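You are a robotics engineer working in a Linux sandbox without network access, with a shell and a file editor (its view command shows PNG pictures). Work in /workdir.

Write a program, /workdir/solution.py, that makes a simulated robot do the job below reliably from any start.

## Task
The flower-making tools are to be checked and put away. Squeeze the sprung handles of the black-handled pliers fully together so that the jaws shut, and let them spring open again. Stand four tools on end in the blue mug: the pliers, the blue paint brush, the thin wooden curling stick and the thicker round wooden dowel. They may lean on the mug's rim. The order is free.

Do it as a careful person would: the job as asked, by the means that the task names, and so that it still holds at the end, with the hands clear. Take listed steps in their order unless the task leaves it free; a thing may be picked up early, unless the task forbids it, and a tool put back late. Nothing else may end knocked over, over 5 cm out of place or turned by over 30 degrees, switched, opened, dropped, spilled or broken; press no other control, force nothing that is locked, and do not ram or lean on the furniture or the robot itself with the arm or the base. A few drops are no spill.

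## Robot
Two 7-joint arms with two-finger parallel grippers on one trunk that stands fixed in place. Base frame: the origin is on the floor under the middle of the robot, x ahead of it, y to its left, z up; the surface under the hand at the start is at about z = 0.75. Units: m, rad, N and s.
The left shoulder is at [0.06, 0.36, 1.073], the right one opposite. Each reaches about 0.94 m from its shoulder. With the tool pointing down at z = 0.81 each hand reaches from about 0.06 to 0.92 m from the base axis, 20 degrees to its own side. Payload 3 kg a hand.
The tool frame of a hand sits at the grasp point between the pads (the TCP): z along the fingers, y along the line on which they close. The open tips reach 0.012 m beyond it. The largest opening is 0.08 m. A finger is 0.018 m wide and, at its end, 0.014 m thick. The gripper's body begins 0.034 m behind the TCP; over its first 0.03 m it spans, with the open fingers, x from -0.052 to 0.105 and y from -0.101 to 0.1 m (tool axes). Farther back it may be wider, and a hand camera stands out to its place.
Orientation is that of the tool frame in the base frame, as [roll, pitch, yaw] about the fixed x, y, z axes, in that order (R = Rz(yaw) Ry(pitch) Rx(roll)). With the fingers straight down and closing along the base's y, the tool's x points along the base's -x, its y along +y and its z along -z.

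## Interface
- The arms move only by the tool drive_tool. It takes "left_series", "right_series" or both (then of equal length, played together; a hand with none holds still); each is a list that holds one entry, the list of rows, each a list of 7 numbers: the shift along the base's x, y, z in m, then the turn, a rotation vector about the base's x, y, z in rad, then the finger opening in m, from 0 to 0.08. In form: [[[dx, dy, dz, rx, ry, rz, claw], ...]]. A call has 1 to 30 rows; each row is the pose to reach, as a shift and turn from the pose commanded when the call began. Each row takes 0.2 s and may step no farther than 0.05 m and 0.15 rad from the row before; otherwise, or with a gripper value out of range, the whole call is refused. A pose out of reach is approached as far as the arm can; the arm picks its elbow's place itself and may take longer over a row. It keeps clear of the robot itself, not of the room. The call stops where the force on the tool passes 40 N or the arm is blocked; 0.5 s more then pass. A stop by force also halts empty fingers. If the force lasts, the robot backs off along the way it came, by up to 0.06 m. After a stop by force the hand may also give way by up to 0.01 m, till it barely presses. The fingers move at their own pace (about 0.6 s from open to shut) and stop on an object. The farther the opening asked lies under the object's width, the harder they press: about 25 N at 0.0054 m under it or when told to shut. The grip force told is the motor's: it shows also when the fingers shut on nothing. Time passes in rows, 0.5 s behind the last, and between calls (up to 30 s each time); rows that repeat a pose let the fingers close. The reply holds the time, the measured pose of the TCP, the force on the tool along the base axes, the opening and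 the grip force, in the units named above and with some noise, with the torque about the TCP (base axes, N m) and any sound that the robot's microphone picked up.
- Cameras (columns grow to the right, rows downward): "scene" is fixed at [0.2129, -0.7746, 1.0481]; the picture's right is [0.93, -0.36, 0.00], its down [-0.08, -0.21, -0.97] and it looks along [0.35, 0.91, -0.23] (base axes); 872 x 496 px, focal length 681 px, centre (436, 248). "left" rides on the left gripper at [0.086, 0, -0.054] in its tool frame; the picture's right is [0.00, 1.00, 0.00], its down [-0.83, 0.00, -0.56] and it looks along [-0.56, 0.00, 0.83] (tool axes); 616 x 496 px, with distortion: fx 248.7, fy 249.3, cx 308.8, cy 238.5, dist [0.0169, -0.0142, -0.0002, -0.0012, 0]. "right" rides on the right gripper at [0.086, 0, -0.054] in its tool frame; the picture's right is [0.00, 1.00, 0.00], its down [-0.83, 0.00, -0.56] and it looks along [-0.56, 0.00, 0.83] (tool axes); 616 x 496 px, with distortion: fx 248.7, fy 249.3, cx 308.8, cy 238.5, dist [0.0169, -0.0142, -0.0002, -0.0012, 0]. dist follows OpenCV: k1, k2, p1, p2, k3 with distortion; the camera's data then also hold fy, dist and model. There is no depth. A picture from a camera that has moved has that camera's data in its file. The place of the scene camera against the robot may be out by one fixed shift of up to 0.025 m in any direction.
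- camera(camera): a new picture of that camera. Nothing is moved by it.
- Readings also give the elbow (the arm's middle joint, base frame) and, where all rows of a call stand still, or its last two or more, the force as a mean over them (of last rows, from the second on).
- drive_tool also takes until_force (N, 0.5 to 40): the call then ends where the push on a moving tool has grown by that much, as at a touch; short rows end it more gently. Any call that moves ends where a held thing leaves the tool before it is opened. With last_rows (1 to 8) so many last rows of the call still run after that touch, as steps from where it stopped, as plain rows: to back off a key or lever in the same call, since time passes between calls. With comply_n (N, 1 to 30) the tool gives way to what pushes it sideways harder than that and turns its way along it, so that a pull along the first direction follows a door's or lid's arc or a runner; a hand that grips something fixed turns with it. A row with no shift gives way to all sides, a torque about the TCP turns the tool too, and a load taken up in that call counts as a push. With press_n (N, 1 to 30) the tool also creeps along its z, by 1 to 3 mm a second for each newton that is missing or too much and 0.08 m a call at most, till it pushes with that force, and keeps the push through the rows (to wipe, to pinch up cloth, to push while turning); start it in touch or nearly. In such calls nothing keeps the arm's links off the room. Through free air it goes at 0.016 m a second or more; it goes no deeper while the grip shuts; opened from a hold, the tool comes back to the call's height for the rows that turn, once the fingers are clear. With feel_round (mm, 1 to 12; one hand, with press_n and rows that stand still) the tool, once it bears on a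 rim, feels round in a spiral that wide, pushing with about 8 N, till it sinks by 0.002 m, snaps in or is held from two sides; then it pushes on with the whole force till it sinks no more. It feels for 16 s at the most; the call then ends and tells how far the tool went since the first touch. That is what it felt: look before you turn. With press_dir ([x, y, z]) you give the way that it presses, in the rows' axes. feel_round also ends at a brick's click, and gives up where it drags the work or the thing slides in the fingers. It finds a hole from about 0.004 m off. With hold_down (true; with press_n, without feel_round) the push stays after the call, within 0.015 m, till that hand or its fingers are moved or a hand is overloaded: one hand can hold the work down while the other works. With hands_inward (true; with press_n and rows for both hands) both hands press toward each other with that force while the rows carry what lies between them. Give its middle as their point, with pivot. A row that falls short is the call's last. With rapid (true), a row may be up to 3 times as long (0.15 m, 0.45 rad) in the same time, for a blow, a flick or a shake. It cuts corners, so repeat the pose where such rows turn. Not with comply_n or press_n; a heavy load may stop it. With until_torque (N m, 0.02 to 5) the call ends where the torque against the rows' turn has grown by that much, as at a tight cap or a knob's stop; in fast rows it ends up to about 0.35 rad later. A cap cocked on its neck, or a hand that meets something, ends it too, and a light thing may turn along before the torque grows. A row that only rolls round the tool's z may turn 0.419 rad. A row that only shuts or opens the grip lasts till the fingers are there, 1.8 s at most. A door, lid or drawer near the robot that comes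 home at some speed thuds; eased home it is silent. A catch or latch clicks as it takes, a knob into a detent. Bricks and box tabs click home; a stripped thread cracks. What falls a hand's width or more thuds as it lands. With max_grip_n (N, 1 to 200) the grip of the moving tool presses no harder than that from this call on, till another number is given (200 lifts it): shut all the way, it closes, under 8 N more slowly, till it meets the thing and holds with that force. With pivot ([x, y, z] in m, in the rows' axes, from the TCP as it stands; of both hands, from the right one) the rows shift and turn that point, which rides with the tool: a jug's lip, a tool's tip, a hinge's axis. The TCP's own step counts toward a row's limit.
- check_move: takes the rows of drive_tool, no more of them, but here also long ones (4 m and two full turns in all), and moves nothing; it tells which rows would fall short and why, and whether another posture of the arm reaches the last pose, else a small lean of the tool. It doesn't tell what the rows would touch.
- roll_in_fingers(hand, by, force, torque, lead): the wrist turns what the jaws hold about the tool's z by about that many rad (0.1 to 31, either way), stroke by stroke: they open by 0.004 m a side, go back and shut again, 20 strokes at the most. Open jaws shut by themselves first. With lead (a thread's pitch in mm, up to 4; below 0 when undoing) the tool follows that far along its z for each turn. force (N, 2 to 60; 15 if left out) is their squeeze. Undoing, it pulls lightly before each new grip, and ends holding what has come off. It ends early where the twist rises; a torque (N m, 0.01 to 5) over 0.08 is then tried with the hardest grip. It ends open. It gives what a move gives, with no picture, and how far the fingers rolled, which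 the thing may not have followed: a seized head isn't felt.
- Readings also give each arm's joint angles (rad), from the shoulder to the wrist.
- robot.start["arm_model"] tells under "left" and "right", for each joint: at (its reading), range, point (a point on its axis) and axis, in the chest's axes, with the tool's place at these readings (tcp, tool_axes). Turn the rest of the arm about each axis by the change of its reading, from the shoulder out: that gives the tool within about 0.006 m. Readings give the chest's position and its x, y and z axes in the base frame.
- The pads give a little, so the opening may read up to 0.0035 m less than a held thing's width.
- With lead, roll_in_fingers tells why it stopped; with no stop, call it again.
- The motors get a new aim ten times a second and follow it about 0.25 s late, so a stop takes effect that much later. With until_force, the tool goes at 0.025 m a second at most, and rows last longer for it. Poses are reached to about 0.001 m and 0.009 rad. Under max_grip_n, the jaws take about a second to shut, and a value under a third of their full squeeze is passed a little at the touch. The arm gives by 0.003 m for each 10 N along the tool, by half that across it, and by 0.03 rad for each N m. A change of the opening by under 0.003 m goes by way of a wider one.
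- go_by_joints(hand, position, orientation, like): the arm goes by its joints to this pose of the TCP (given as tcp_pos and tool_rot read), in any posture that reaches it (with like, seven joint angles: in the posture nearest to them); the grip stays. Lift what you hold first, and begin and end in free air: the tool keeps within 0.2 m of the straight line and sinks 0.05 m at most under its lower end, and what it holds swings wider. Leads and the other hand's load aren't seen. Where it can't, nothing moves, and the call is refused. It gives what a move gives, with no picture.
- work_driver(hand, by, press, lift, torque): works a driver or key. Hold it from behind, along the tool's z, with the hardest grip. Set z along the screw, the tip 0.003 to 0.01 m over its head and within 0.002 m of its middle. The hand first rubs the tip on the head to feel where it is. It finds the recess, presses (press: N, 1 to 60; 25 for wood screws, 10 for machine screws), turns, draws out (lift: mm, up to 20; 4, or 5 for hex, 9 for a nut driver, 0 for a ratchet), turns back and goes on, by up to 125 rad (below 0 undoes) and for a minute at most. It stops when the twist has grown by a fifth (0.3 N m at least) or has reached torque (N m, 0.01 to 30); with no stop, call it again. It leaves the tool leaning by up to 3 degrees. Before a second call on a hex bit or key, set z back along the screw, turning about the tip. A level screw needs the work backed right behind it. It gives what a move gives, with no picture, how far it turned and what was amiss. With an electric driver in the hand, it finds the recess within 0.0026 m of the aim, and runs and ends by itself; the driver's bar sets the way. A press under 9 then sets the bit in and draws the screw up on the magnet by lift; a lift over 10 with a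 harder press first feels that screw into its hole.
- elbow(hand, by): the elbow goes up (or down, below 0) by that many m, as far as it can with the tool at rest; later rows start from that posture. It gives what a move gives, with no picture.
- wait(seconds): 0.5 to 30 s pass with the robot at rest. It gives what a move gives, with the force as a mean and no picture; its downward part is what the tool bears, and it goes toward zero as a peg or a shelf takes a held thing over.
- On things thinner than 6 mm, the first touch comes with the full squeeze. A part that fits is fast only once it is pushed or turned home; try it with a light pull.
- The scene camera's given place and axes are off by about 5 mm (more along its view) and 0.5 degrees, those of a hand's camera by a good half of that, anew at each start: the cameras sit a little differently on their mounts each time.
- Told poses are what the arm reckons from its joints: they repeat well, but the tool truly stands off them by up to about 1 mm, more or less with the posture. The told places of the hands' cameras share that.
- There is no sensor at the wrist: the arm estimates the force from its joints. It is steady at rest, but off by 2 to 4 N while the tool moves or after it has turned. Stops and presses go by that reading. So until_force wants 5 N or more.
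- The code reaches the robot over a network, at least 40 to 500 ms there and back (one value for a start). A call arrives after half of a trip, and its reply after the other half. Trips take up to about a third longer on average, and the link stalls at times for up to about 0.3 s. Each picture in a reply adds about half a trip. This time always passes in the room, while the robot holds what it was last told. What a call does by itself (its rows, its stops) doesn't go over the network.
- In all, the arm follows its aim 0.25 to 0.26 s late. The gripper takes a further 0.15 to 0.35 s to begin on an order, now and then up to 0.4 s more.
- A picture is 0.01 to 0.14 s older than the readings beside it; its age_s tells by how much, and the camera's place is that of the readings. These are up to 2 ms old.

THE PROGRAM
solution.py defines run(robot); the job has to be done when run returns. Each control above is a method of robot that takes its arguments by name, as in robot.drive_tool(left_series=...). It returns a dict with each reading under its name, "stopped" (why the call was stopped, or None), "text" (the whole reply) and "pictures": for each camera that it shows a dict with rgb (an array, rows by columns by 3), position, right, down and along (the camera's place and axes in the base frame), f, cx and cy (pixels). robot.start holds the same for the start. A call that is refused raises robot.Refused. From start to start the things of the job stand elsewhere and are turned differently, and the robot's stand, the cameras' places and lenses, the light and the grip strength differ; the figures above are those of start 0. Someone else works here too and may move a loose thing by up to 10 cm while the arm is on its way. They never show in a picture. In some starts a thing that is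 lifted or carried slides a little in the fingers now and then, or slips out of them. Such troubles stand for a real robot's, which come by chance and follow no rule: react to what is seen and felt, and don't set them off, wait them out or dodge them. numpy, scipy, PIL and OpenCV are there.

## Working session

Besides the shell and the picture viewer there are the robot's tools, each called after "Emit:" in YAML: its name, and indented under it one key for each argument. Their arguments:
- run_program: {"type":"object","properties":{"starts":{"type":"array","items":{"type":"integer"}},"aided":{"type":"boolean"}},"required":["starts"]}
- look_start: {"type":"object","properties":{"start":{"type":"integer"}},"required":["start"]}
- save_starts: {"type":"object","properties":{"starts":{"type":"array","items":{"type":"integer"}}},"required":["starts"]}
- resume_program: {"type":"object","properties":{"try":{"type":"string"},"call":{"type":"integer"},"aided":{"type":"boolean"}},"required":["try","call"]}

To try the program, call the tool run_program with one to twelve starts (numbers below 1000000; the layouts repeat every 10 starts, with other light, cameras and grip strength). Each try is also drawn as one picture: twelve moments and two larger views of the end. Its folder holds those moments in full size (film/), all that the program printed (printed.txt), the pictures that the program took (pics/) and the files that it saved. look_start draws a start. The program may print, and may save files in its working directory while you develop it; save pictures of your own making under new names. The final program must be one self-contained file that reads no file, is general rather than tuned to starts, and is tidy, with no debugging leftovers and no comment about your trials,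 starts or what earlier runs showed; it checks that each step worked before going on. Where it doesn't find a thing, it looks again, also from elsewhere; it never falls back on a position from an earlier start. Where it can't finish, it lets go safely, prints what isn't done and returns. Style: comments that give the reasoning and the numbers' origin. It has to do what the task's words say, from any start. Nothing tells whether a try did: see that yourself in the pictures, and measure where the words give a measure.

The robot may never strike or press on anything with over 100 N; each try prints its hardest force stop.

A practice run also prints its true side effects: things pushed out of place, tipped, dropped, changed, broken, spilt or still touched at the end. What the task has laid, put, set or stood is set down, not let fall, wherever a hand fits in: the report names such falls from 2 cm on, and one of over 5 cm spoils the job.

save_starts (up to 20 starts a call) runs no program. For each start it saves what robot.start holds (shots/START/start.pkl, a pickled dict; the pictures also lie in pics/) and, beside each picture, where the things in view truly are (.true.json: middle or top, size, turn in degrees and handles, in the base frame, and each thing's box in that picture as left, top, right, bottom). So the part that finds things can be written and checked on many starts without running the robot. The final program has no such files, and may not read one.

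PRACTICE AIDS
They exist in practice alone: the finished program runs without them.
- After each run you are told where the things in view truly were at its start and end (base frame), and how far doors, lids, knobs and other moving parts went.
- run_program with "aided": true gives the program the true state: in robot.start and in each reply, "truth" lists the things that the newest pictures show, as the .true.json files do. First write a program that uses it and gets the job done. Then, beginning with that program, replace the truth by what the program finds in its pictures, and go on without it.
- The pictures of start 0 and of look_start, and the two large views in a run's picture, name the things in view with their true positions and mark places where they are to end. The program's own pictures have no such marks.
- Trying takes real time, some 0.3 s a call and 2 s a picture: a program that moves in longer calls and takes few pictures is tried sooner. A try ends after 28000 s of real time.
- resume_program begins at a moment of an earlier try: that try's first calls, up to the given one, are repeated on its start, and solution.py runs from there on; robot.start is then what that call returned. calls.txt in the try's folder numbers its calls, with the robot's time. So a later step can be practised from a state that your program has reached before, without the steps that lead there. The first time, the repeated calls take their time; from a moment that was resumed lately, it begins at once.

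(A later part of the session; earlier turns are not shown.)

```bash
cd /workdir; cat > summ.py <<'E'
import json,pickle,sys
import numpy as np
for s in range(20):
    d=pickle.load(open(f'shots/{s}/start.pkl','rb'))
    print('==',s,d['left_tcp_pos'],d['right_tcp_pos'],d['left_tool_rot'],d['right_tool_rot'],d['chest position'],d['chest axes'][0],d['pictures']['scene']['position'],d['pictures']['scene']['f'],d['pictures']['left']['f'])
    t=json.load(open(f'shots/{s}/pics/000_scene.true.json'))['things']
    for x in t:
        if x['name'] in('pliers handle','black-handled pliers','spare mug','blue paint brush','wooden curling stick','long wooden dowel','blue mug'):
            x.pop('box',None);print('  ',x)
    print('   others',[ (x['name'],x['centre'][:2]) for x in t[7:] if 'centre' in x and x['centre'][0]<0.8])
E
python3 summ.py; python3 -c "
from PIL import Image
for c in ['left','right','scene']:
  for k in range(2):
    ims=[Image.open(f'shots/{s}/pics/000_{c}.png') for s in range(k*6,k*6+6)]
    w,h=ims[0].size
    M=Image.new('RGB',(w*3,h*2))
    for i,im in enumerate(ims): M.paste(im,((i%3)*w,(i//3)*h))
    M.save(f'/tmp/m_{c}{k}.png')
"
```

```text
== 0 [0.4794, 0.3342, 0.9697] [0.6545, -0.1942, 0.9933] [3.141, 0.0, -3.141] [3.141, 0.0, 3.14] [-0.0, 0.0, 1.0731] [1.0, -0.0004, 0.0] [ 0.2129 -0.7746  1.0481] 681.4 248.7
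   {'name': 'pliers handle', 'centre': [0.611, 0.247, 0.754], 'moves': 'turns', 'axis': [0.0, 0.0, -1.0], 'pivot': [0.604, 0.28, 0.755], 'now': -0.0, 'shut_open': [0.0, 14.0]}
   {'name': 'black-handled pliers', 'centre': [0.59, 0.263, 0.755], 'size': [0.123, 0.039, 0.009], 'yaw': 76.0, 'tilt': 0, 'foot_top_z': [0.75, 0.759]}
   {'name': 'spare mug', 'top': [0.634, -0.104, 0.757], 'size': [0.051, 0.051], 'yaw': -100.0}
   {'name': 'blue paint brush', 'centre': [0.458, 0.16, 0.754], 'size': [0.145, 0.008, 0.008], 'yaw': -109.0, 'tilt': 0, 'foot_top_z': [0.75, 0.758]}
   {'name': 'wooden curling stick', 'centre': [0.477, 0.458, 0.754], 'size': [0.165, 0.007, 0.007], 'yaw': 111.0, 'tilt': 0, 'foot_top_z': [0.75, 0.757]}
   {'name': 'long wooden dowel', 'centre': [0.587, -0.306, 0.755], 'size': [0.169, 0.01, 0.01], 'yaw': -1.0, 'tilt': 0, 'foot_top_z': [0.75, 0.76]}
   {'name': 'blue mug', 'centre': [0.631, -0.122, 0.797], 'size': [0.116, 0.078, 0.095], 'yaw': -100.0, 'tilt': 0, 'foot_top_z': [0.75, 0.845], 'handles': [[0.622, -0.175, 0.805]]}
   others [('black wax crayon', [0.749, -0.076]), ('pale pink crepe paper scrap', [0.795, -0.155]), ('pale pink crepe paper scrap', [0.781, 0.004])]
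== 1 [0.6687, 0.1506, 1.019] [0.5711, -0.2759, 1.0079] [3.141, 0.002, 3.14] [3.14, 0.0, -3.142] [0.0, -0.0, 1.0728] [1.0, -0.0004, 0.0] [0.3059 0.7921 1.2981] 544.9 248.7
   {'name': 'pliers handle', 'centre': [0.639, -0.131, 0.754], 'moves': 'turns', 'axis': [0.0, 0.0, -1.0], 'pivot': [0.634, -0.098, 0.755], 'now': -0.0, 'shut_open': [0.0, 14.0]}
   {'name': 'black-handled pliers', 'centre': [0.619, -0.114, 0.755], 'size': [0.123, 0.039, 0.009], 'yaw': 73.0, 'tilt': 0, 'foot_top_z': [0.75, 0.759]}
   {'name': 'spare mug', 'top': [0.442, -0.127, 0.757], 'size': [0.051, 0.051], 'yaw': -36.0}
   {'name': 'blue paint brush', 'centre': [0.581, 0.213, 0.754], 'size': [0.145, 0.008, 0.008], 'yaw': -17.0, 'tilt': 0, 'foot_top_z': [0.75, 0.758]}
   {'name': 'wooden curling stick', 'centre': [0.441, 0.347, 0.754], 'size': [0.165, 0.007, 0.007], 'yaw': 69.0, 'tilt': 0, 'foot_top_z': [0.75, 0.757]}
   {'name': 'long wooden dowel', 'centre': [0.598, -0.527, 0.755], 'size': [0.169, 0.01, 0.01], 'yaw': 27.0, 'tilt': 0, 'foot_top_z': [0.75, 0.76]}
   {'name': 'blue mug', 'centre': [0.457, -0.138, 0.797], 'size': [0.116, 0.078, 0.095], 'yaw': -36.0, 'tilt': 0, 'foot_top_z': [0.75, 0.845], 'handles': [[0.5, -0.169, 0.805]]}
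   others [('blue mug', [0.457, -0.138]), ('pale pink crepe paper scrap', [0.781, 0.004]), ('grey backing card', [0.74, 0.35])]
== 2 [0.5032, 0.2354, 1.0314] [0.62, -0.3114, 0.9998] [3.141, 0.0, 3.14] [3.142, 0.002, -3.141] [-0.0, -0.0001, 1.0731] [1.0, -0.0004, 0.0] [0.132  0.7256 1.144 ] 629.3 248.7
   {'name': 'pliers handle', 'centre': [0.517, 0.126, 0.754], 'moves': 'turns', 'axis': [0.0, 0.0, -1.0], 'pivot': [0.494, 0.151, 0.755], 'now': -0.0, 'shut_open': [0.0, 14.0]}
   {'name': 'black-handled pliers', 'centre': [0.491, 0.129, 0.755], 'size': [0.123, 0.039, 0.009], 'yaw': 106.0, 'tilt': 0, 'foot_top_z': [0.75, 0.759]}
   {'name': 'spare mug', 'top': [0.688, -0.205, 0.757], 'size': [0.051, 0.051], 'yaw': -90.0}
   {'name': 'blue paint brush', 'centre': [0.521, 0.349, 0.754], 'size': [0.145, 0.008, 0.008], 'yaw': -174.0, 'tilt': 0, 'foot_top_z': [0.75, 0.758]}
   {'name': 'wooden curling stick', 'centre': [0.608, 0.14, 0.754], 'size': [0.165, 0.007, 0.007], 'yaw': -51.0, 'tilt': 0, 'foot_top_z': [0.75, 0.757]}
   {'name': 'long wooden dowel', 'centre': [0.52, -0.435, 0.755], 'size': [0.169, 0.01, 0.01], 'yaw': 149.0, 'tilt': 0, 'foot_top_z': [0.75, 0.76]}
   {'name': 'blue mug', 'centre': [0.688, -0.223, 0.797], 'size': [0.116, 0.078, 0.095], 'yaw': -90.0, 'tilt': 0, 'foot_top_z': [0.75, 0.845], 'handles': [[0.688, -0.277, 0.805]]}
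   others [('blue bottle vase', [0.73, -0.5]), ('pale pink crepe paper scrap', [0.795, -0.155]), ('black wax crayon', [0.749, -0.076]), ('masking tape', [0.75, 0.18])]
== 3 [0.48, 0.0701, 0.9947] [0.4379, -0.2845, 1.0037] [-3.142, 0.0, 3.14] [3.14, 0.002, 3.14] [-0.0, -0.0001, 1.073] [1.0, -0.0004, 0.0] [0.1262 0.7112 1.1782] 651.9 248.7
   {'name': 'pliers handle', 'centre': [0.412, -0.09, 0.754], 'moves': 'turns', 'axis': [0.0, 0.0, -1.0], 'pivot': [0.398, -0.059, 0.755], 'now': -0.0, 'shut_open': [0.0, 14.0]}
   {'name': 'black-handled pliers', 'centre': [0.388, -0.079, 0.755], 'size': [0.123, 0.039, 0.009], 'yaw': 88.0, 'tilt': 0, 'foot_top_z': [0.75, 0.759]}
   {'name': 'spare mug', 'top': [0.63, -0.344, 0.757], 'size': [0.051, 0.051], 'yaw': -47.0}
   {'name': 'blue paint brush', 'centre': [0.419, 0.132, 0.754], 'size': [0.145, 0.008, 0.008], 'yaw': 51.0, 'tilt': 0, 'foot_top_z': [0.75, 0.758]}
   {'name': 'wooden curling stick', 'centre': [0.467, 0.305, 0.754], 'size': [0.165, 0.007, 0.007], 'yaw': -7.0, 'tilt': 0, 'foot_top_z': [0.75, 0.757]}
   {'name': 'long wooden dowel', 'centre': [0.494, -0.417, 0.755], 'size': [0.169, 0.01, 0.01], 'yaw': 43.0, 'tilt': 0, 'foot_top_z': [0.75, 0.76]}
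   {'name': 'blue mug', 'centre': [0.642, -0.357, 0.797], 'size': [0.116, 0.078, 0.095], 'yaw': -47.0, 'tilt': 0, 'foot_top_z': [0.75, 0.845], 'handles': [[0.679, -0.396, 0.805]]}
   others [('masking tape', [0.7, 0.13]), ('pale pink crepe paper scrap', [0.731, -0.046]), ('glue nozzle cap', [0.775, -0.317]), ('pale pink crepe paper scrap', [0.765, 0.038]), ('black wax crayon', [0.699, -0.126]), ('grey backing card', [0.69, 0.3]), ('number 3 glue bottle', [0.775, -0.317]), ('black crepe paper piece', [0.795, 0.106])]
== 4 [0.5861, 0.2509, 1.0271] [0.5828, -0.2011, 1.0051] [-3.141, 0.0, -3.141] [-3.142, 0.0, -3.141] [-0.0, 0.0, 1.0731] [1.0, 0.0, 0.0] [0.0326 0.8091 1.243 ] 681.4 248.7
   {'name': 'pliers handle', 'centre': [0.549, 0.025, 0.754], 'moves': 'turns', 'axis': [0.0, 0.0, -1.0], 'pivot': [0.545, -0.009, 0.755], 'now': -0.0, 'shut_open': [0.0, 14.0]}
   {'name': 'black-handled pliers', 'centre': [0.564, 0.003, 0.755], 'size': [0.123, 0.039, 0.009], 'yaw': -122.0, 'tilt': 0, 'foot_top_z': [0.75, 0.759]}
   {'name': 'spare mug', 'top': [0.566, -0.128, 0.757], 'size': [0.051, 0.051], 'yaw': 4.0}
   {'name': 'blue paint brush', 'centre': [0.625, 0.276, 0.754], 'size': [0.145, 0.008, 0.008], 'yaw': -128.0, 'tilt': 0, 'foot_top_z': [0.75, 0.758]}
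   {'name': 'wooden curling stick', 'centre': [0.626, 0.493, 0.754], 'size': [0.165, 0.007, 0.007], 'yaw': 8.0, 'tilt': 0, 'foot_top_z': [0.75, 0.757]}
   {'name': 'long wooden dowel', 'centre': [0.595, -0.36, 0.755], 'size': [0.169, 0.01, 0.01], 'yaw': -144.0, 'tilt': 0, 'foot_top_z': [0.75, 0.76]}
   {'name': 'blue mug', 'centre': [0.584, -0.127, 0.797], 'size': [0.116, 0.078, 0.095], 'yaw': 4.0, 'tilt': 0, 'foot_top_z': [0.75, 0.845], 'handles': [[0.637, -0.122, 0.805]]}
   others [('masking tape', [0.75, 0.18]), ('black wax crayon', [0.749, -0.075]), ('grey backing card', [0.74, 0.35]), ('pale pink crepe paper scrap', [0.795, -0.155]), ('pale pink crepe paper scrap', [0.781, 0.004])]
== 5 [0.5749, 0.2487, 1.0641] [0.5251, -0.2068, 0.9984] [-3.141, 0.0, 3.141] [-3.141, 0.0, -3.14] [-0.0, -0.0001, 1.0731] [1.0, -0.0004, 0.0] [ 0.2131 -0.7834  1.1961] 681.4 248.7
   {'name': 'pliers handle', 'centre': [0.531, 0.041, 0.754], 'moves': 'turns', 'axis': [0.0, 0.0, -1.0], 'pivot': [0.558, 0.019, 0.755], 'now': -0.0, 'shut_open': [0.0, 14.0]}
   {'name': 'black-handled pliers', 'centre': [0.558, 0.042, 0.755], 'size': [0.123, 0.039, 0.009], 'yaw': -65.0, 'tilt': 0, 'foot_top_z': [0.75, 0.759]}
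   {'name': 'spare mug', 'top': [0.454, -0.218, 0.757], 'size': [0.051, 0.051], 'yaw': 104.0}
   {'name': 'blue paint brush', 'centre': [0.609, 0.203, 0.754], 'size': [0.145, 0.008, 0.008], 'yaw': -64.0, 'tilt': 0, 'foot_top_z': [0.75, 0.758]}
   {'name': 'wooden curling stick', 'centre': [0.584, 0.507, 0.754], 'size': [0.165, 0.007, 0.007], 'yaw': 115.0, 'tilt': 0, 'foot_top_z': [0.75, 0.757]}
   {'name': 'long wooden dowel', 'centre': [0.77, -0.354, 0.755], 'size': [0.169, 0.01, 0.01], 'yaw': 161.0, 'tilt': 0, 'foot_top_z': [0.75, 0.76]}
   {'name': 'blue mug', 'centre': [0.45, -0.201, 0.797], 'size': [0.116, 0.078, 0.095], 'yaw': 104.0, 'tilt': 0, 'foot_top_z': [0.75, 0.845], 'handles': [[0.437, -0.149, 0.805]]}
   others [('masking tape', [0.75, 0.23]), ('black wax crayon', [0.749, -0.026]), ('blue bottle vase', [0.73, -0.45]), ('pale pink crepe paper scrap', [0.795, -0.105]), ('grey backing card', [0.74, 0.4])]
== 6 [0.5695, 0.4031, 1.0118] [0.5722, -0.1263, 0.9742] [3.141, 0.0, 3.141] [3.141, 0.0, 3.141] [-0.0001, 0.0003, 1.073] [1.0, 0.0, 0.0] [0.0943 0.7961 1.0573] 681.4 248.7
   {'name': 'pliers handle', 'centre': [0.597, 0.229, 0.754], 'moves': 'turns', 'axis': [0.0, 0.0, -1.0], 'pivot': [0.58, 0.199, 0.755], 'now': -0.0, 'shut_open': [0.0, 14.0]}
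   {'name': 'black-handled pliers', 'centre': [0.602, 0.203, 0.755], 'size': [0.123, 0.039, 0.009], 'yaw': -145.0, 'tilt': 0, 'foot_top_z': [0.75, 0.759]}
   {'name': 'spare mug', 'top': [0.617, 0.076, 0.757], 'size': [0.051, 0.051], 'yaw': -94.0}
   {'name': 'blue paint brush', 'centre': [0.487, -0.019, 0.754], 'size': [0.145, 0.008, 0.008], 'yaw': 42.0, 'tilt': 0, 'foot_top_z': [0.75, 0.758]}
   {'name': 'wooden curling stick', 'centre': [0.415, 0.269, 0.754], 'size': [0.165, 0.007, 0.007], 'yaw': -95.0, 'tilt': 0, 'foot_top_z': [0.75, 0.757]}
   {'name': 'long wooden dowel', 'centre': [0.641, -0.359, 0.755], 'size': [0.169, 0.01, 0.01], 'yaw': 105.0, 'tilt': 0, 'foot_top_z': [0.75, 0.76]}
   {'name': 'blue mug', 'centre': [0.616, 0.058, 0.797], 'size': [0.116, 0.078, 0.095], 'yaw': -94.0, 'tilt': 0, 'foot_top_z': [0.75, 0.845], 'handles': [[0.613, 0.005, 0.805]]}
   others [('black wax crayon', [0.749, -0.025]), ('grey backing card', [0.74, 0.4]), ('pale pink crepe paper scrap', [0.795, -0.105]), ('masking tape', [0.75, 0.23]), ('pale pink crepe paper scrap', [0.781, 0.054])]
== 7 [0.4684, 0.3736, 0.9862] [0.4801, -0.0659, 0.9933] [-3.142, 0.0, 3.14] [-3.141, -0.002, 3.14] [-0.0, -0.0, 1.0729] [1.0, -0.0004, 0.0] [ 1.0087 -0.4528  1.1446] 681.4 248.7
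   {'name': 'pliers handle', 'centre': [0.539, 0.157, 0.754], 'moves': 'turns', 'axis': [0.0, 0.0, -1.0], 'pivot': [0.51, 0.137, 0.755], 'now': -0.0, 'shut_open': [0.0, 14.0]}
   {'name': 'black-handled pliers', 'centre': [0.532, 0.131, 0.755], 'size': [0.123, 0.039, 0.009], 'yaw': -171.0, 'tilt': 0, 'foot_top_z': [0.75, 0.759]}
   {'name': 'spare mug', 'top': [0.425, -0.212, 0.757], 'size': [0.051, 0.051], 'yaw': -54.0}
   {'name': 'blue paint brush', 'centre': [0.568, 0.256, 0.754], 'size': [0.145, 0.008, 0.008], 'yaw': 113.0, 'tilt': 0, 'foot_top_z': [0.75, 0.758]}
   {'name': 'wooden curling stick', 'centre': [0.518, 0.407, 0.754], 'size': [0.165, 0.007, 0.007], 'yaw': 128.0, 'tilt': 0, 'foot_top_z': [0.75, 0.757]}
   {'name': 'long wooden dowel', 'centre': [0.487, -0.117, 0.755], 'size': [0.169, 0.01, 0.01], 'yaw': 176.0, 'tilt': 0, 'foot_top_z': [0.75, 0.76]}
   {'name': 'blue mug', 'centre': [0.435, -0.227, 0.797], 'size': [0.116, 0.078, 0.095], 'yaw': -54.0, 'tilt': 0, 'foot_top_z': [0.75, 0.845], 'handles': [[0.467, -0.27, 0.805]]}
   others [('black wax crayon', [0.699, -0.026]), ('grey backing card', [0.69, 0.4]), ('masking tape', [0.7, 0.23]), ('glue nozzle cap', [0.775, -0.217]), ('pale pink crepe paper scrap', [0.745, -0.105]), ('pale pink crepe paper scrap', [0.731, 0.054]), ('lilac crepe paper swatch', [0.754, -0.15]), ('purple pastel pan', [0.78, -0.038]), ('number 3 glue bottle', [0.775, -0.217])]
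== 8 [0.5744, 0.1773, 1.021] [0.6252, -0.2866, 1.051] [3.141, 0.0, 3.141] [-3.14, 0.0, -3.141] [-0.0001, 0.0001, 1.0731] [1.0, 0.0, 0.0] [0.1562 0.6628 1.1694] 681.4 248.7
   {'name': 'pliers handle', 'centre': [0.566, -0.185, 0.754], 'moves': 'turns', 'axis': [0.0, 0.0, -1.0], 'pivot': [0.54, -0.163, 0.755], 'now': -0.0, 'shut_open': [0.0, 14.0]}
   {'name': 'black-handled pliers', 'centre': [0.539, -0.185, 0.755], 'size': [0.123, 0.039, 0.009], 'yaw': 113.0, 'tilt': 0, 'foot_top_z': [0.75, 0.759]}
   {'name': 'spare mug', 'top': [0.696, -0.036, 0.757], 'size': [0.051, 0.051], 'yaw': 27.0}
   {'name': 'blue paint brush', 'centre': [0.639, 0.131, 0.754], 'size': [0.145, 0.008, 0.008], 'yaw': -95.0, 'tilt': 0, 'foot_top_z': [0.75, 0.758]}
   {'name': 'wooden curling stick', 'centre': [0.539, 0.242, 0.754], 'size': [0.165, 0.007, 0.007], 'yaw': 131.0, 'tilt': 0, 'foot_top_z': [0.75, 0.757]}
   {'name': 'long wooden dowel', 'centre': [0.706, -0.303, 0.755], 'size': [0.169, 0.01, 0.01], 'yaw': -163.0, 'tilt': 0, 'foot_top_z': [0.75, 0.76]}
   {'name': 'blue mug', 'centre': [0.712, -0.028, 0.797], 'size': [0.116, 0.078, 0.095], 'yaw': 27.0, 'tilt': 0, 'foot_top_z': [0.75, 0.845], 'handles': [[0.76, -0.004, 0.805]]}
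   others [('blue mug', [0.712, -0.028]), ('grey backing card', [0.79, 0.3]), ('black wax crayon', [0.799, -0.125]), ('blue bottle vase', [0.78, -0.55])]
== 9 [0.6082, 0.2776, 1.0117] [0.5709, -0.2367, 1.056] [3.141, 0.0, 3.141] [-3.141, 0.0, 3.14] [0.0, -0.0, 1.0729] [1.0, -0.0004, 0.0] [0.005  0.8622 1.1324] 681.4 248.7
   {'name': 'pliers handle', 'centre': [0.52, -0.126, 0.754], 'moves': 'turns', 'axis': [0.0, 0.0, -1.0], 'pivot': [0.501, -0.154, 0.755], 'now': -0.0, 'shut_open': [0.0, 14.0]}
   {'name': 'black-handled pliers', 'centre': [0.523, -0.152, 0.755], 'size': [0.123, 0.039, 0.009], 'yaw': -149.0, 'tilt': 0, 'foot_top_z': [0.75, 0.759]}
   {'name': 'spare mug', 'top': [0.676, 0.002, 0.757], 'size': [0.051, 0.051], 'yaw': 107.0}
   {'name': 'blue paint brush', 'centre': [0.477, 0.17, 0.754], 'size': [0.145, 0.008, 0.008], 'yaw': -115.0, 'tilt': 0, 'foot_top_z': [0.75, 0.758]}
   {'name': 'wooden curling stick', 'centre': [0.647, 0.495, 0.754], 'size': [0.165, 0.007, 0.007], 'yaw': -22.0, 'tilt': 0, 'foot_top_z': [0.75, 0.757]}
   {'name': 'long wooden dowel', 'centre': [0.864, -0.4, 0.755], 'size': [0.169, 0.01, 0.01], 'yaw': 101.0, 'tilt': 0, 'foot_top_z': [0.75, 0.76]}
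   {'name': 'blue mug', 'centre': [0.671, 0.019, 0.797], 'size': [0.116, 0.078, 0.095], 'yaw': 107.0, 'tilt': 0, 'foot_top_z': [0.75, 0.845], 'handles': [[0.655, 0.07, 0.805]]}
   others [('blue mug', [0.671, 0.019]), ('black wax crayon', [0.799, -0.076])]
== 10 [0.4264, 0.3075, 1.0216] [0.5879, -0.1123, 1.0027] [3.142, 0.0, 3.141] [3.142, 0.0, 3.142] [-0.0, 0.0, 1.0731] [1.0, 0.0, 0.0] [1.2946 0.0189 1.2102] 681.4 248.7
   {'name': 'pliers handle', 'centre': [0.611, 0.247, 0.754], 'moves': 'turns', 'axis': [0.0, 0.0, -1.0], 'pivot': [0.604, 0.281, 0.755], 'now': -0.0, 'shut_open': [0.0, 14.0]}
   {'name': 'black-handled pliers', 'centre': [0.59, 0.263, 0.755], 'size': [0.123, 0.039, 0.009], 'yaw': 76.0, 'tilt': 0, 'foot_top_z': [0.75, 0.759]}
   {'name': 'spare mug', 'top': [0.634, -0.104, 0.757], 'size': [0.051, 0.051], 'yaw': -100.0}
   {'name': 'blue paint brush', 'centre': [0.458, 0.16, 0.754], 'size': [0.145, 0.008, 0.008], 'yaw': -109.0, 'tilt': 0, 'foot_top_z': [0.75, 0.758]}
   {'name': 'wooden curling stick', 'centre': [0.477, 0.458, 0.754], 'size': [0.165, 0.007, 0.007], 'yaw': 111.0, 'tilt': 0, 'foot_top_z': [0.75, 0.757]}
   {'name': 'long wooden dowel', 'centre': [0.587, -0.306, 0.755], 'size': [0.169, 0.01, 0.01], 'yaw': -1.0, 'tilt': 0, 'foot_top_z': [0.75, 0.76]}
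   {'name': 'blue mug', 'centre': [0.631, -0.122, 0.797], 'size': [0.116, 0.078, 0.095], 'yaw': -100.0, 'tilt': 0, 'foot_top_z': [0.75, 0.845], 'handles': [[0.622, -0.175, 0.805]]}
   others [('black wax crayon', [0.749, -0.075]), ('pale pink crepe paper scrap', [0.795, -0.155]), ('pale pink crepe paper scrap', [0.781, 0.004])]
== 11 [0.5043, 0.1546, 1.0314] [0.5451, -0.3291, 0.9963] [-3.142, 0.0, -3.141] [3.142, 0.0, 3.14] [-0.0001, -0.0001, 1.073] [1.0, 0.0, 0.0] [0.6006 0.8522 1.0745] 656.4 248.7
   {'name': 'pliers handle', 'centre': [0.639, -0.131, 0.754], 'moves': 'turns', 'axis': [0.0, 0.0, -1.0], 'pivot': [0.634, -0.097, 0.755], 'now': -0.0, 'shut_open': [0.0, 14.0]}
   {'name': 'black-handled pliers', 'centre': [0.619, -0.114, 0.755], 'size': [0.123, 0.039, 0.009], 'yaw': 73.0, 'tilt': 0, 'foot_top_z': [0.75, 0.759]}
   {'name': 'spare mug', 'top': [0.442, -0.127, 0.757], 'size': [0.051, 0.051], 'yaw': -36.0}
   {'name': 'blue paint brush', 'centre': [0.581, 0.213, 0.754], 'size': [0.145, 0.008, 0.008], 'yaw': -17.0, 'tilt': 0, 'foot_top_z': [0.75, 0.758]}
   {'name': 'wooden curling stick', 'centre': [0.441, 0.347, 0.754], 'size': [0.165, 0.007, 0.007], 'yaw': 69.0, 'tilt': 0, 'foot_top_z': [0.75, 0.757]}
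   {'name': 'long wooden dowel', 'centre': [0.598, -0.527, 0.755], 'size': [0.169, 0.01, 0.01], 'yaw': 27.0, 'tilt': 0, 'foot_top_z': [0.75, 0.76]}
   {'name': 'blue mug', 'centre': [0.457, -0.137, 0.797], 'size': [0.116, 0.078, 0.095], 'yaw': -36.0, 'tilt': 0, 'foot_top_z': [0.75, 0.845], 'handles': [[0.5, -0.169, 0.805]]}
   others [('blue bottle vase', [0.73, -0.5]), ('masking tape', [0.75, 0.18]), ('pale pink crepe paper scrap', [0.795, -0.155]), ('black wax crayon', [0.749, -0.075]), ('grey backing card', [0.74, 0.35]), ('pale pink crepe paper scrap', [0.781, 0.004])]
== 12 [0.6252, 0.2718, 1.0017] [0.5717, -0.1789, 1.0401] [3.141, 0.0, 3.141] [-3.142, 0.0, 3.14] [-0.0001, -0.0001, 1.0731] [1.0, -0.0004, 0.0] [0.1666 0.7247 1.1927] 595.5 248.7
   {'name': 'pliers handle', 'centre': [0.517, 0.126, 0.754], 'moves': 'turns', 'axis': [0.0, 0.0, -1.0], 'pivot': [0.494, 0.151, 0.755], 'now': -0.0, 'shut_open': [0.0, 14.0]}
   {'name': 'black-handled pliers', 'centre': [0.491, 0.129, 0.755], 'size': [0.123, 0.039, 0.009], 'yaw': 106.0, 'tilt': 0, 'foot_top_z': [0.75, 0.759]}
   {'name': 'spare mug', 'top': [0.688, -0.205, 0.757], 'size': [0.051, 0.051], 'yaw': -90.0}
   {'name': 'blue paint brush', 'centre': [0.521, 0.349, 0.754], 'size': [0.145, 0.008, 0.008], 'yaw': -174.0, 'tilt': 0, 'foot_top_z': [0.75, 0.758]}
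   {'name': 'wooden curling stick', 'centre': [0.608, 0.14, 0.754], 'size': [0.165, 0.007, 0.007], 'yaw': -51.0, 'tilt': 0, 'foot_top_z': [0.75, 0.757]}
   {'name': 'long wooden dowel', 'centre': [0.52, -0.435, 0.755], 'size': [0.169, 0.01, 0.01], 'yaw': 149.0, 'tilt': 0, 'foot_top_z': [0.75, 0.76]}
   {'name': 'blue mug', 'centre': [0.688, -0.223, 0.797], 'size': [0.116, 0.078, 0.095], 'yaw': -90.0, 'tilt': 0, 'foot_top_z': [0.75, 0.845], 'handles': [[0.688, -0.277, 0.805]]}
   others [('masking tape', [0.75, 0.18]), ('grey backing card', [0.74, 0.35]), ('black wax crayon', [0.749, -0.076])]
== 13 [0.5154, 0.1541, 1.0379] [0.5423, -0.302, 1.0365] [3.141, 0.0, -3.141] [-3.142, -0.002, 3.138] [0.0001, -0.0, 1.0731] [1.0, 0.0, 0.0] [ 0.1723 -0.884   1.1791] 651.6 248.7
   {'name': 'pliers handle', 'centre': [0.412, -0.09, 0.754], 'moves': 'turns', 'axis': [0.0, 0.0, -1.0], 'pivot': [0.398, -0.059, 0.755], 'now': -0.0, 'shut_open': [0.0, 14.0]}
   {'name': 'black-handled pliers', 'centre': [0.388, -0.079, 0.755], 'size': [0.123, 0.039, 0.009], 'yaw': 88.0, 'tilt': 0, 'foot_top_z': [0.75, 0.759]}
   {'name': 'spare mug', 'top': [0.63, -0.344, 0.757], 'size': [0.051, 0.051], 'yaw': -47.0}
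   {'name': 'blue paint brush', 'centre': [0.419, 0.132, 0.754], 'size': [0.145, 0.008, 0.008], 'yaw': 51.0, 'tilt': 0, 'foot_top_z': [0.75, 0.758]}
   {'name': 'wooden curling stick', 'centre': [0.467, 0.305, 0.754], 'size': [0.165, 0.007, 0.007], 'yaw': -7.0, 'tilt': 0, 'foot_top_z': [0.75, 0.757]}
   {'name': 'long wooden dowel', 'centre': [0.494, -0.417, 0.755], 'size': [0.169, 0.01, 0.01], 'yaw': 43.0, 'tilt': 0, 'foot_top_z': [0.75, 0.76]}
   {'name': 'blue mug', 'centre': [0.642, -0.357, 0.797], 'size': [0.116, 0.078, 0.095], 'yaw': -47.0, 'tilt': 0, 'foot_top_z': [0.75, 0.845], 'handles': [[0.679, -0.396, 0.805]]}
   others [('glue nozzle cap', [0.775, -0.316]), ('masking tape', [0.7, 0.13]), ('number 3 glue bottle', [0.775, -0.316]), ('lilac crepe paper swatch', [0.754, -0.249]), ('pale pink crepe paper scrap', [0.745, -0.205]), ('black wax crayon', [0.699, -0.125]), ('grey backing card', [0.69, 0.3]), ('blue bottle vase', [0.68, -0.55])]
== 14 [0.5612, 0.2372, 1.0341] [0.5246, -0.1791, 0.9796] [-3.141, 0.0, 3.141] [3.141, 0.0, -3.141] [0.0, -0.0001, 1.0729] [1.0, 0.0, 0.0] [ 0.0769 -0.7434  1.2349] 681.4 248.7
   {'name': 'pliers handle', 'centre': [0.549, 0.025, 0.754], 'moves': 'turns', 'axis': [0.0, 0.0, -1.0], 'pivot': [0.545, -0.009, 0.755], 'now': -0.0, 'shut_open': [0.0, 14.0]}
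   {'name': 'black-handled pliers', 'centre': [0.564, 0.003, 0.755], 'size': [0.123, 0.039, 0.009], 'yaw': -122.0, 'tilt': 0, 'foot_top_z': [0.75, 0.759]}
   {'name': 'spare mug', 'top': [0.566, -0.128, 0.757], 'size': [0.051, 0.051], 'yaw': 4.0}
   {'name': 'blue paint brush', 'centre': [0.625, 0.276, 0.754], 'size': [0.145, 0.008, 0.008], 'yaw': -128.0, 'tilt': 0, 'foot_top_z': [0.75, 0.758]}
   {'name': 'wooden curling stick', 'centre': [0.626, 0.493, 0.754], 'size': [0.165, 0.007, 0.007], 'yaw': 8.0, 'tilt': 0, 'foot_top_z': [0.75, 0.757]}
   {'name': 'long wooden dowel', 'centre': [0.595, -0.36, 0.755], 'size': [0.169, 0.01, 0.01], 'yaw': -144.0, 'tilt': 0, 'foot_top_z': [0.75, 0.76]}
   {'name': 'blue mug', 'centre': [0.584, -0.127, 0.797], 'size': [0.116, 0.078, 0.095], 'yaw': 4.0, 'tilt': 0, 'foot_top_z': [0.75, 0.845], 'handles': [[0.637, -0.122, 0.805]]}
   others [('black wax crayon', [0.749, -0.075]), ('masking tape', [0.75, 0.18]), ('grey backing card', [0.74, 0.35]), ('pale pink crepe paper scrap', [0.795, -0.155]), ('pale pink crepe paper scrap', [0.781, 0.004])]
== 15 [0.5681, 0.3608, 1.0487] [0.4965, -0.1965, 1.0058] [-3.14, 0.002, -3.138] [3.142, 0.0, 3.14] [-0.0002, 0.0002, 1.073] [1.0, 0.0, 0.0] [0.0752 0.9374 1.129 ] 681.4 248.7
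   {'name': 'pliers handle', 'centre': [0.531, 0.041, 0.754], 'moves': 'turns', 'axis': [0.0, 0.0, -1.0], 'pivot': [0.558, 0.019, 0.755], 'now': -0.0, 'shut_open': [0.0, 14.0]}
   {'name': 'black-handled pliers', 'centre': [0.558, 0.042, 0.755], 'size': [0.123, 0.039, 0.009], 'yaw': -65.0, 'tilt': 0, 'foot_top_z': [0.75, 0.759]}
   {'name': 'spare mug', 'top': [0.454, -0.218, 0.757], 'size': [0.051, 0.051], 'yaw': 104.0}
   {'name': 'blue paint brush', 'centre': [0.609, 0.203, 0.754], 'size': [0.145, 0.008, 0.008], 'yaw': -64.0, 'tilt': 0, 'foot_top_z': [0.75, 0.758]}
   {'name': 'wooden curling stick', 'centre': [0.584, 0.507, 0.754], 'size': [0.165, 0.007, 0.007], 'yaw': 115.0, 'tilt': 0, 'foot_top_z': [0.75, 0.757]}
   {'name': 'long wooden dowel', 'centre': [0.77, -0.354, 0.755], 'size': [0.169, 0.01, 0.01], 'yaw': 161.0, 'tilt': 0, 'foot_top_z': [0.75, 0.76]}
   {'name': 'blue mug', 'centre': [0.45, -0.201, 0.797], 'size': [0.116, 0.078, 0.095], 'yaw': 104.0, 'tilt': 0, 'foot_top_z': [0.75, 0.845], 'handles': [[0.437, -0.149, 0.805]]}
   others [('grey backing card', [0.74, 0.4]), ('masking tape', [0.75, 0.23]), ('black wax crayon', [0.749, -0.025]), ('pale pink crepe paper scrap', [0.795, -0.105]), ('blue bottle vase', [0.73, -0.45])]
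== 16 [0.5647, 0.3766, 1.0265] [0.4912, -0.1593, 0.9713] [-3.142, 0.0, 3.141] [-3.141, 0.0, -3.141] [-0.0001, 0.0, 1.0728] [1.0, -0.0004, 0.0] [ 0.222  -0.8658  1.1318] 681.4 248.7
   {'name': 'pliers handle', 'centre': [0.597, 0.229, 0.754], 'moves': 'turns', 'axis': [0.0, 0.0, -1.0], 'pivot': [0.58, 0.199, 0.755], 'now': -0.0, 'shut_open': [0.0, 14.0]}
   {'name': 'black-handled pliers', 'centre': [0.602, 0.203, 0.755], 'size': [0.123, 0.039, 0.009], 'yaw': -145.0, 'tilt': 0, 'foot_top_z': [0.75, 0.759]}
   {'name': 'spare mug', 'top': [0.617, 0.076, 0.757], 'size': [0.051, 0.051], 'yaw': -94.0}
   {'name': 'blue paint brush', 'centre': [0.487, -0.019, 0.754], 'size': [0.145, 0.008, 0.008], 'yaw': 42.0, 'tilt': 0, 'foot_top_z': [0.75, 0.758]}
   {'name': 'wooden curling stick', 'centre': [0.415, 0.269, 0.754], 'size': [0.165, 0.007, 0.007], 'yaw': -95.0, 'tilt': 0, 'foot_top_z': [0.75, 0.757]}
   {'name': 'long wooden dowel', 'centre': [0.641, -0.359, 0.755], 'size': [0.169, 0.01, 0.01], 'yaw': 105.0, 'tilt': 0, 'foot_top_z': [0.75, 0.76]}
   {'name': 'blue mug', 'centre': [0.616, 0.058, 0.797], 'size': [0.116, 0.078, 0.095], 'yaw': -94.0, 'tilt': 0, 'foot_top_z': [0.75, 0.845], 'handles': [[0.613, 0.004, 0.805]]}
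   others [('grey backing card', [0.74, 0.4]), ('masking tape', [0.75, 0.23]), ('black wax crayon', [0.749, -0.026]), ('pale pink crepe paper scrap', [0.795, -0.105]), ('blue bottle vase', [0.73, -0.45])]
== 17 [0.5888, 0.363, 1.0715] [0.6256, -0.1451, 1.0611] [-3.142, 0.0, 3.142] [-3.141, 0.0, 3.14] [0.0, 0.0, 1.073] [1.0, -0.0004, 0.0] [0.1723 0.9138 1.1376] 681.4 248.7
   {'name': 'pliers handle', 'centre': [0.539, 0.157, 0.754], 'moves': 'turns', 'axis': [0.0, 0.0, -1.0], 'pivot': [0.51, 0.137, 0.755], 'now': -0.0, 'shut_open': [0.0, 14.0]}
   {'name': 'black-handled pliers', 'centre': [0.532, 0.131, 0.755], 'size': [0.123, 0.039, 0.009], 'yaw': -171.0, 'tilt': 0, 'foot_top_z': [0.75, 0.759]}
   {'name': 'spare mug', 'top': [0.425, -0.212, 0.757], 'size': [0.051, 0.051], 'yaw': -54.0}
   {'name': 'blue paint brush', 'centre': [0.568, 0.256, 0.754], 'size': [0.145, 0.008, 0.008], 'yaw': 113.0, 'tilt': 0, 'foot_top_z': [0.75, 0.758]}
   {'name': 'wooden curling stick', 'centre': [0.518, 0.407, 0.754], 'size': [0.165, 0.007, 0.007], 'yaw': 128.0, 'tilt': 0, 'foot_top_z': [0.75, 0.757]}
   {'name': 'long wooden dowel', 'centre': [0.487, -0.117, 0.755], 'size': [0.169, 0.01, 0.01], 'yaw': 176.0, 'tilt': 0, 'foot_top_z': [0.75, 0.76]}
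   {'name': 'blue mug', 'centre': [0.435, -0.227, 0.797], 'size': [0.116, 0.078, 0.095], 'yaw': -54.0, 'tilt': 0, 'foot_top_z': [0.75, 0.845], 'handles': [[0.467, -0.27, 0.805]]}
   others [('number 3 glue bottle', [0.775, -0.217]), ('black wax crayon', [0.699, -0.026]), ('pale pink crepe paper scrap', [0.745, -0.105]), ('lilac crepe paper swatch', [0.754, -0.15]), ('grey backing card', [0.69, 0.4]), ('blue mug', [0.435, -0.227]), ('masking tape', [0.7, 0.23]), ('purple pastel pan', [0.78, -0.038])]
== 18 [0.5987, 0.2269, 1.0552] [0.6243, -0.276, 1.073] [3.141, 0.0, 3.142] [-3.141, 0.0, 3.142] [-0.0, 0.0, 1.073] [1.0, -0.0004, 0.0] [ 0.0716 -0.6111  1.2176] 681.4 248.7
   {'name': 'pliers handle', 'centre': [0.566, -0.186, 0.754], 'moves': 'turns', 'axis': [0.0, 0.0, -1.0], 'pivot': [0.54, -0.163, 0.755], 'now': -0.0, 'shut_open': [0.0, 14.0]}
   {'name': 'black-handled pliers', 'centre': [0.539, -0.185, 0.755], 'size': [0.123, 0.039, 0.009], 'yaw': 113.0, 'tilt': 0, 'foot_top_z': [0.75, 0.759]}
   {'name': 'spare mug', 'top': [0.696, -0.036, 0.757], 'size': [0.051, 0.051], 'yaw': 27.0}
   {'name': 'blue paint brush', 'centre': [0.639, 0.131, 0.754], 'size': [0.145, 0.008, 0.008], 'yaw': -95.0, 'tilt': 0, 'foot_top_z': [0.75, 0.758]}
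   {'name': 'wooden curling stick', 'centre': [0.539, 0.242, 0.754], 'size': [0.165, 0.007, 0.007], 'yaw': 131.0, 'tilt': 0, 'foot_top_z': [0.75, 0.757]}
   {'name': 'long wooden dowel', 'centre': [0.706, -0.303, 0.755], 'size': [0.169, 0.01, 0.01], 'yaw': -163.0, 'tilt': 0, 'foot_top_z': [0.75, 0.76]}
   {'name': 'blue mug', 'centre': [0.712, -0.028, 0.797], 'size': [0.116, 0.078, 0.095], 'yaw': 27.0, 'tilt': 0, 'foot_top_z': [0.75, 0.845], 'handles': [[0.76, -0.004, 0.805]]}
   others [('grey backing card', [0.79, 0.3]), ('blue mug', [0.712, -0.028]), ('black wax crayon', [0.799, -0.126]), ('blue bottle vase', [0.78, -0.55])]
== 19 [0.6397, 0.1977, 0.9694] [0.5226, -0.2669, 0.9847] [-3.142, 0.0, -3.141] [3.141, 0.0, 3.14] [-0.0001, 0.0001, 1.0729] [1.0, -0.0004, 0.0] [0.0328 0.8578 1.2058] 681.4 248.7
   {'name': 'pliers handle', 'centre': [0.52, -0.126, 0.754], 'moves': 'turns', 'axis': [0.0, 0.0, -1.0], 'pivot': [0.501, -0.154, 0.755], 'now': -0.0, 'shut_open': [0.0, 14.0]}
   {'name': 'black-handled pliers', 'centre': [0.523, -0.152, 0.755], 'size': [0.123, 0.039, 0.009], 'yaw': -149.0, 'tilt': 0, 'foot_top_z': [0.75, 0.759]}
   {'name': 'spare mug', 'top': [0.676, 0.002, 0.757], 'size': [0.051, 0.051], 'yaw': 107.0}
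   {'name': 'blue paint brush', 'centre': [0.477, 0.17, 0.754], 'size': [0.145, 0.008, 0.008], 'yaw': -115.0, 'tilt': 0, 'foot_top_z': [0.75, 0.758]}
   {'name': 'wooden curling stick', 'centre': [0.647, 0.495, 0.754], 'size': [0.165, 0.007, 0.007], 'yaw': -22.0, 'tilt': 0, 'foot_top_z': [0.75, 0.757]}
   {'name': 'long wooden dowel', 'centre': [0.864, -0.4, 0.755], 'size': [0.169, 0.01, 0.01], 'yaw': 101.0, 'tilt': 0, 'foot_top_z': [0.75, 0.76]}
   {'name': 'blue mug', 'centre': [0.671, 0.019, 0.797], 'size': [0.116, 0.078, 0.095], 'yaw': 107.0, 'tilt': 0, 'foot_top_z': [0.75, 0.845], 'handles': [[0.655, 0.07, 0.805]]}
   others [('blue mug', [0.671, 0.019]), ('grey backing card', [0.79, 0.35]), ('black wax crayon', [0.799, -0.076])]
```

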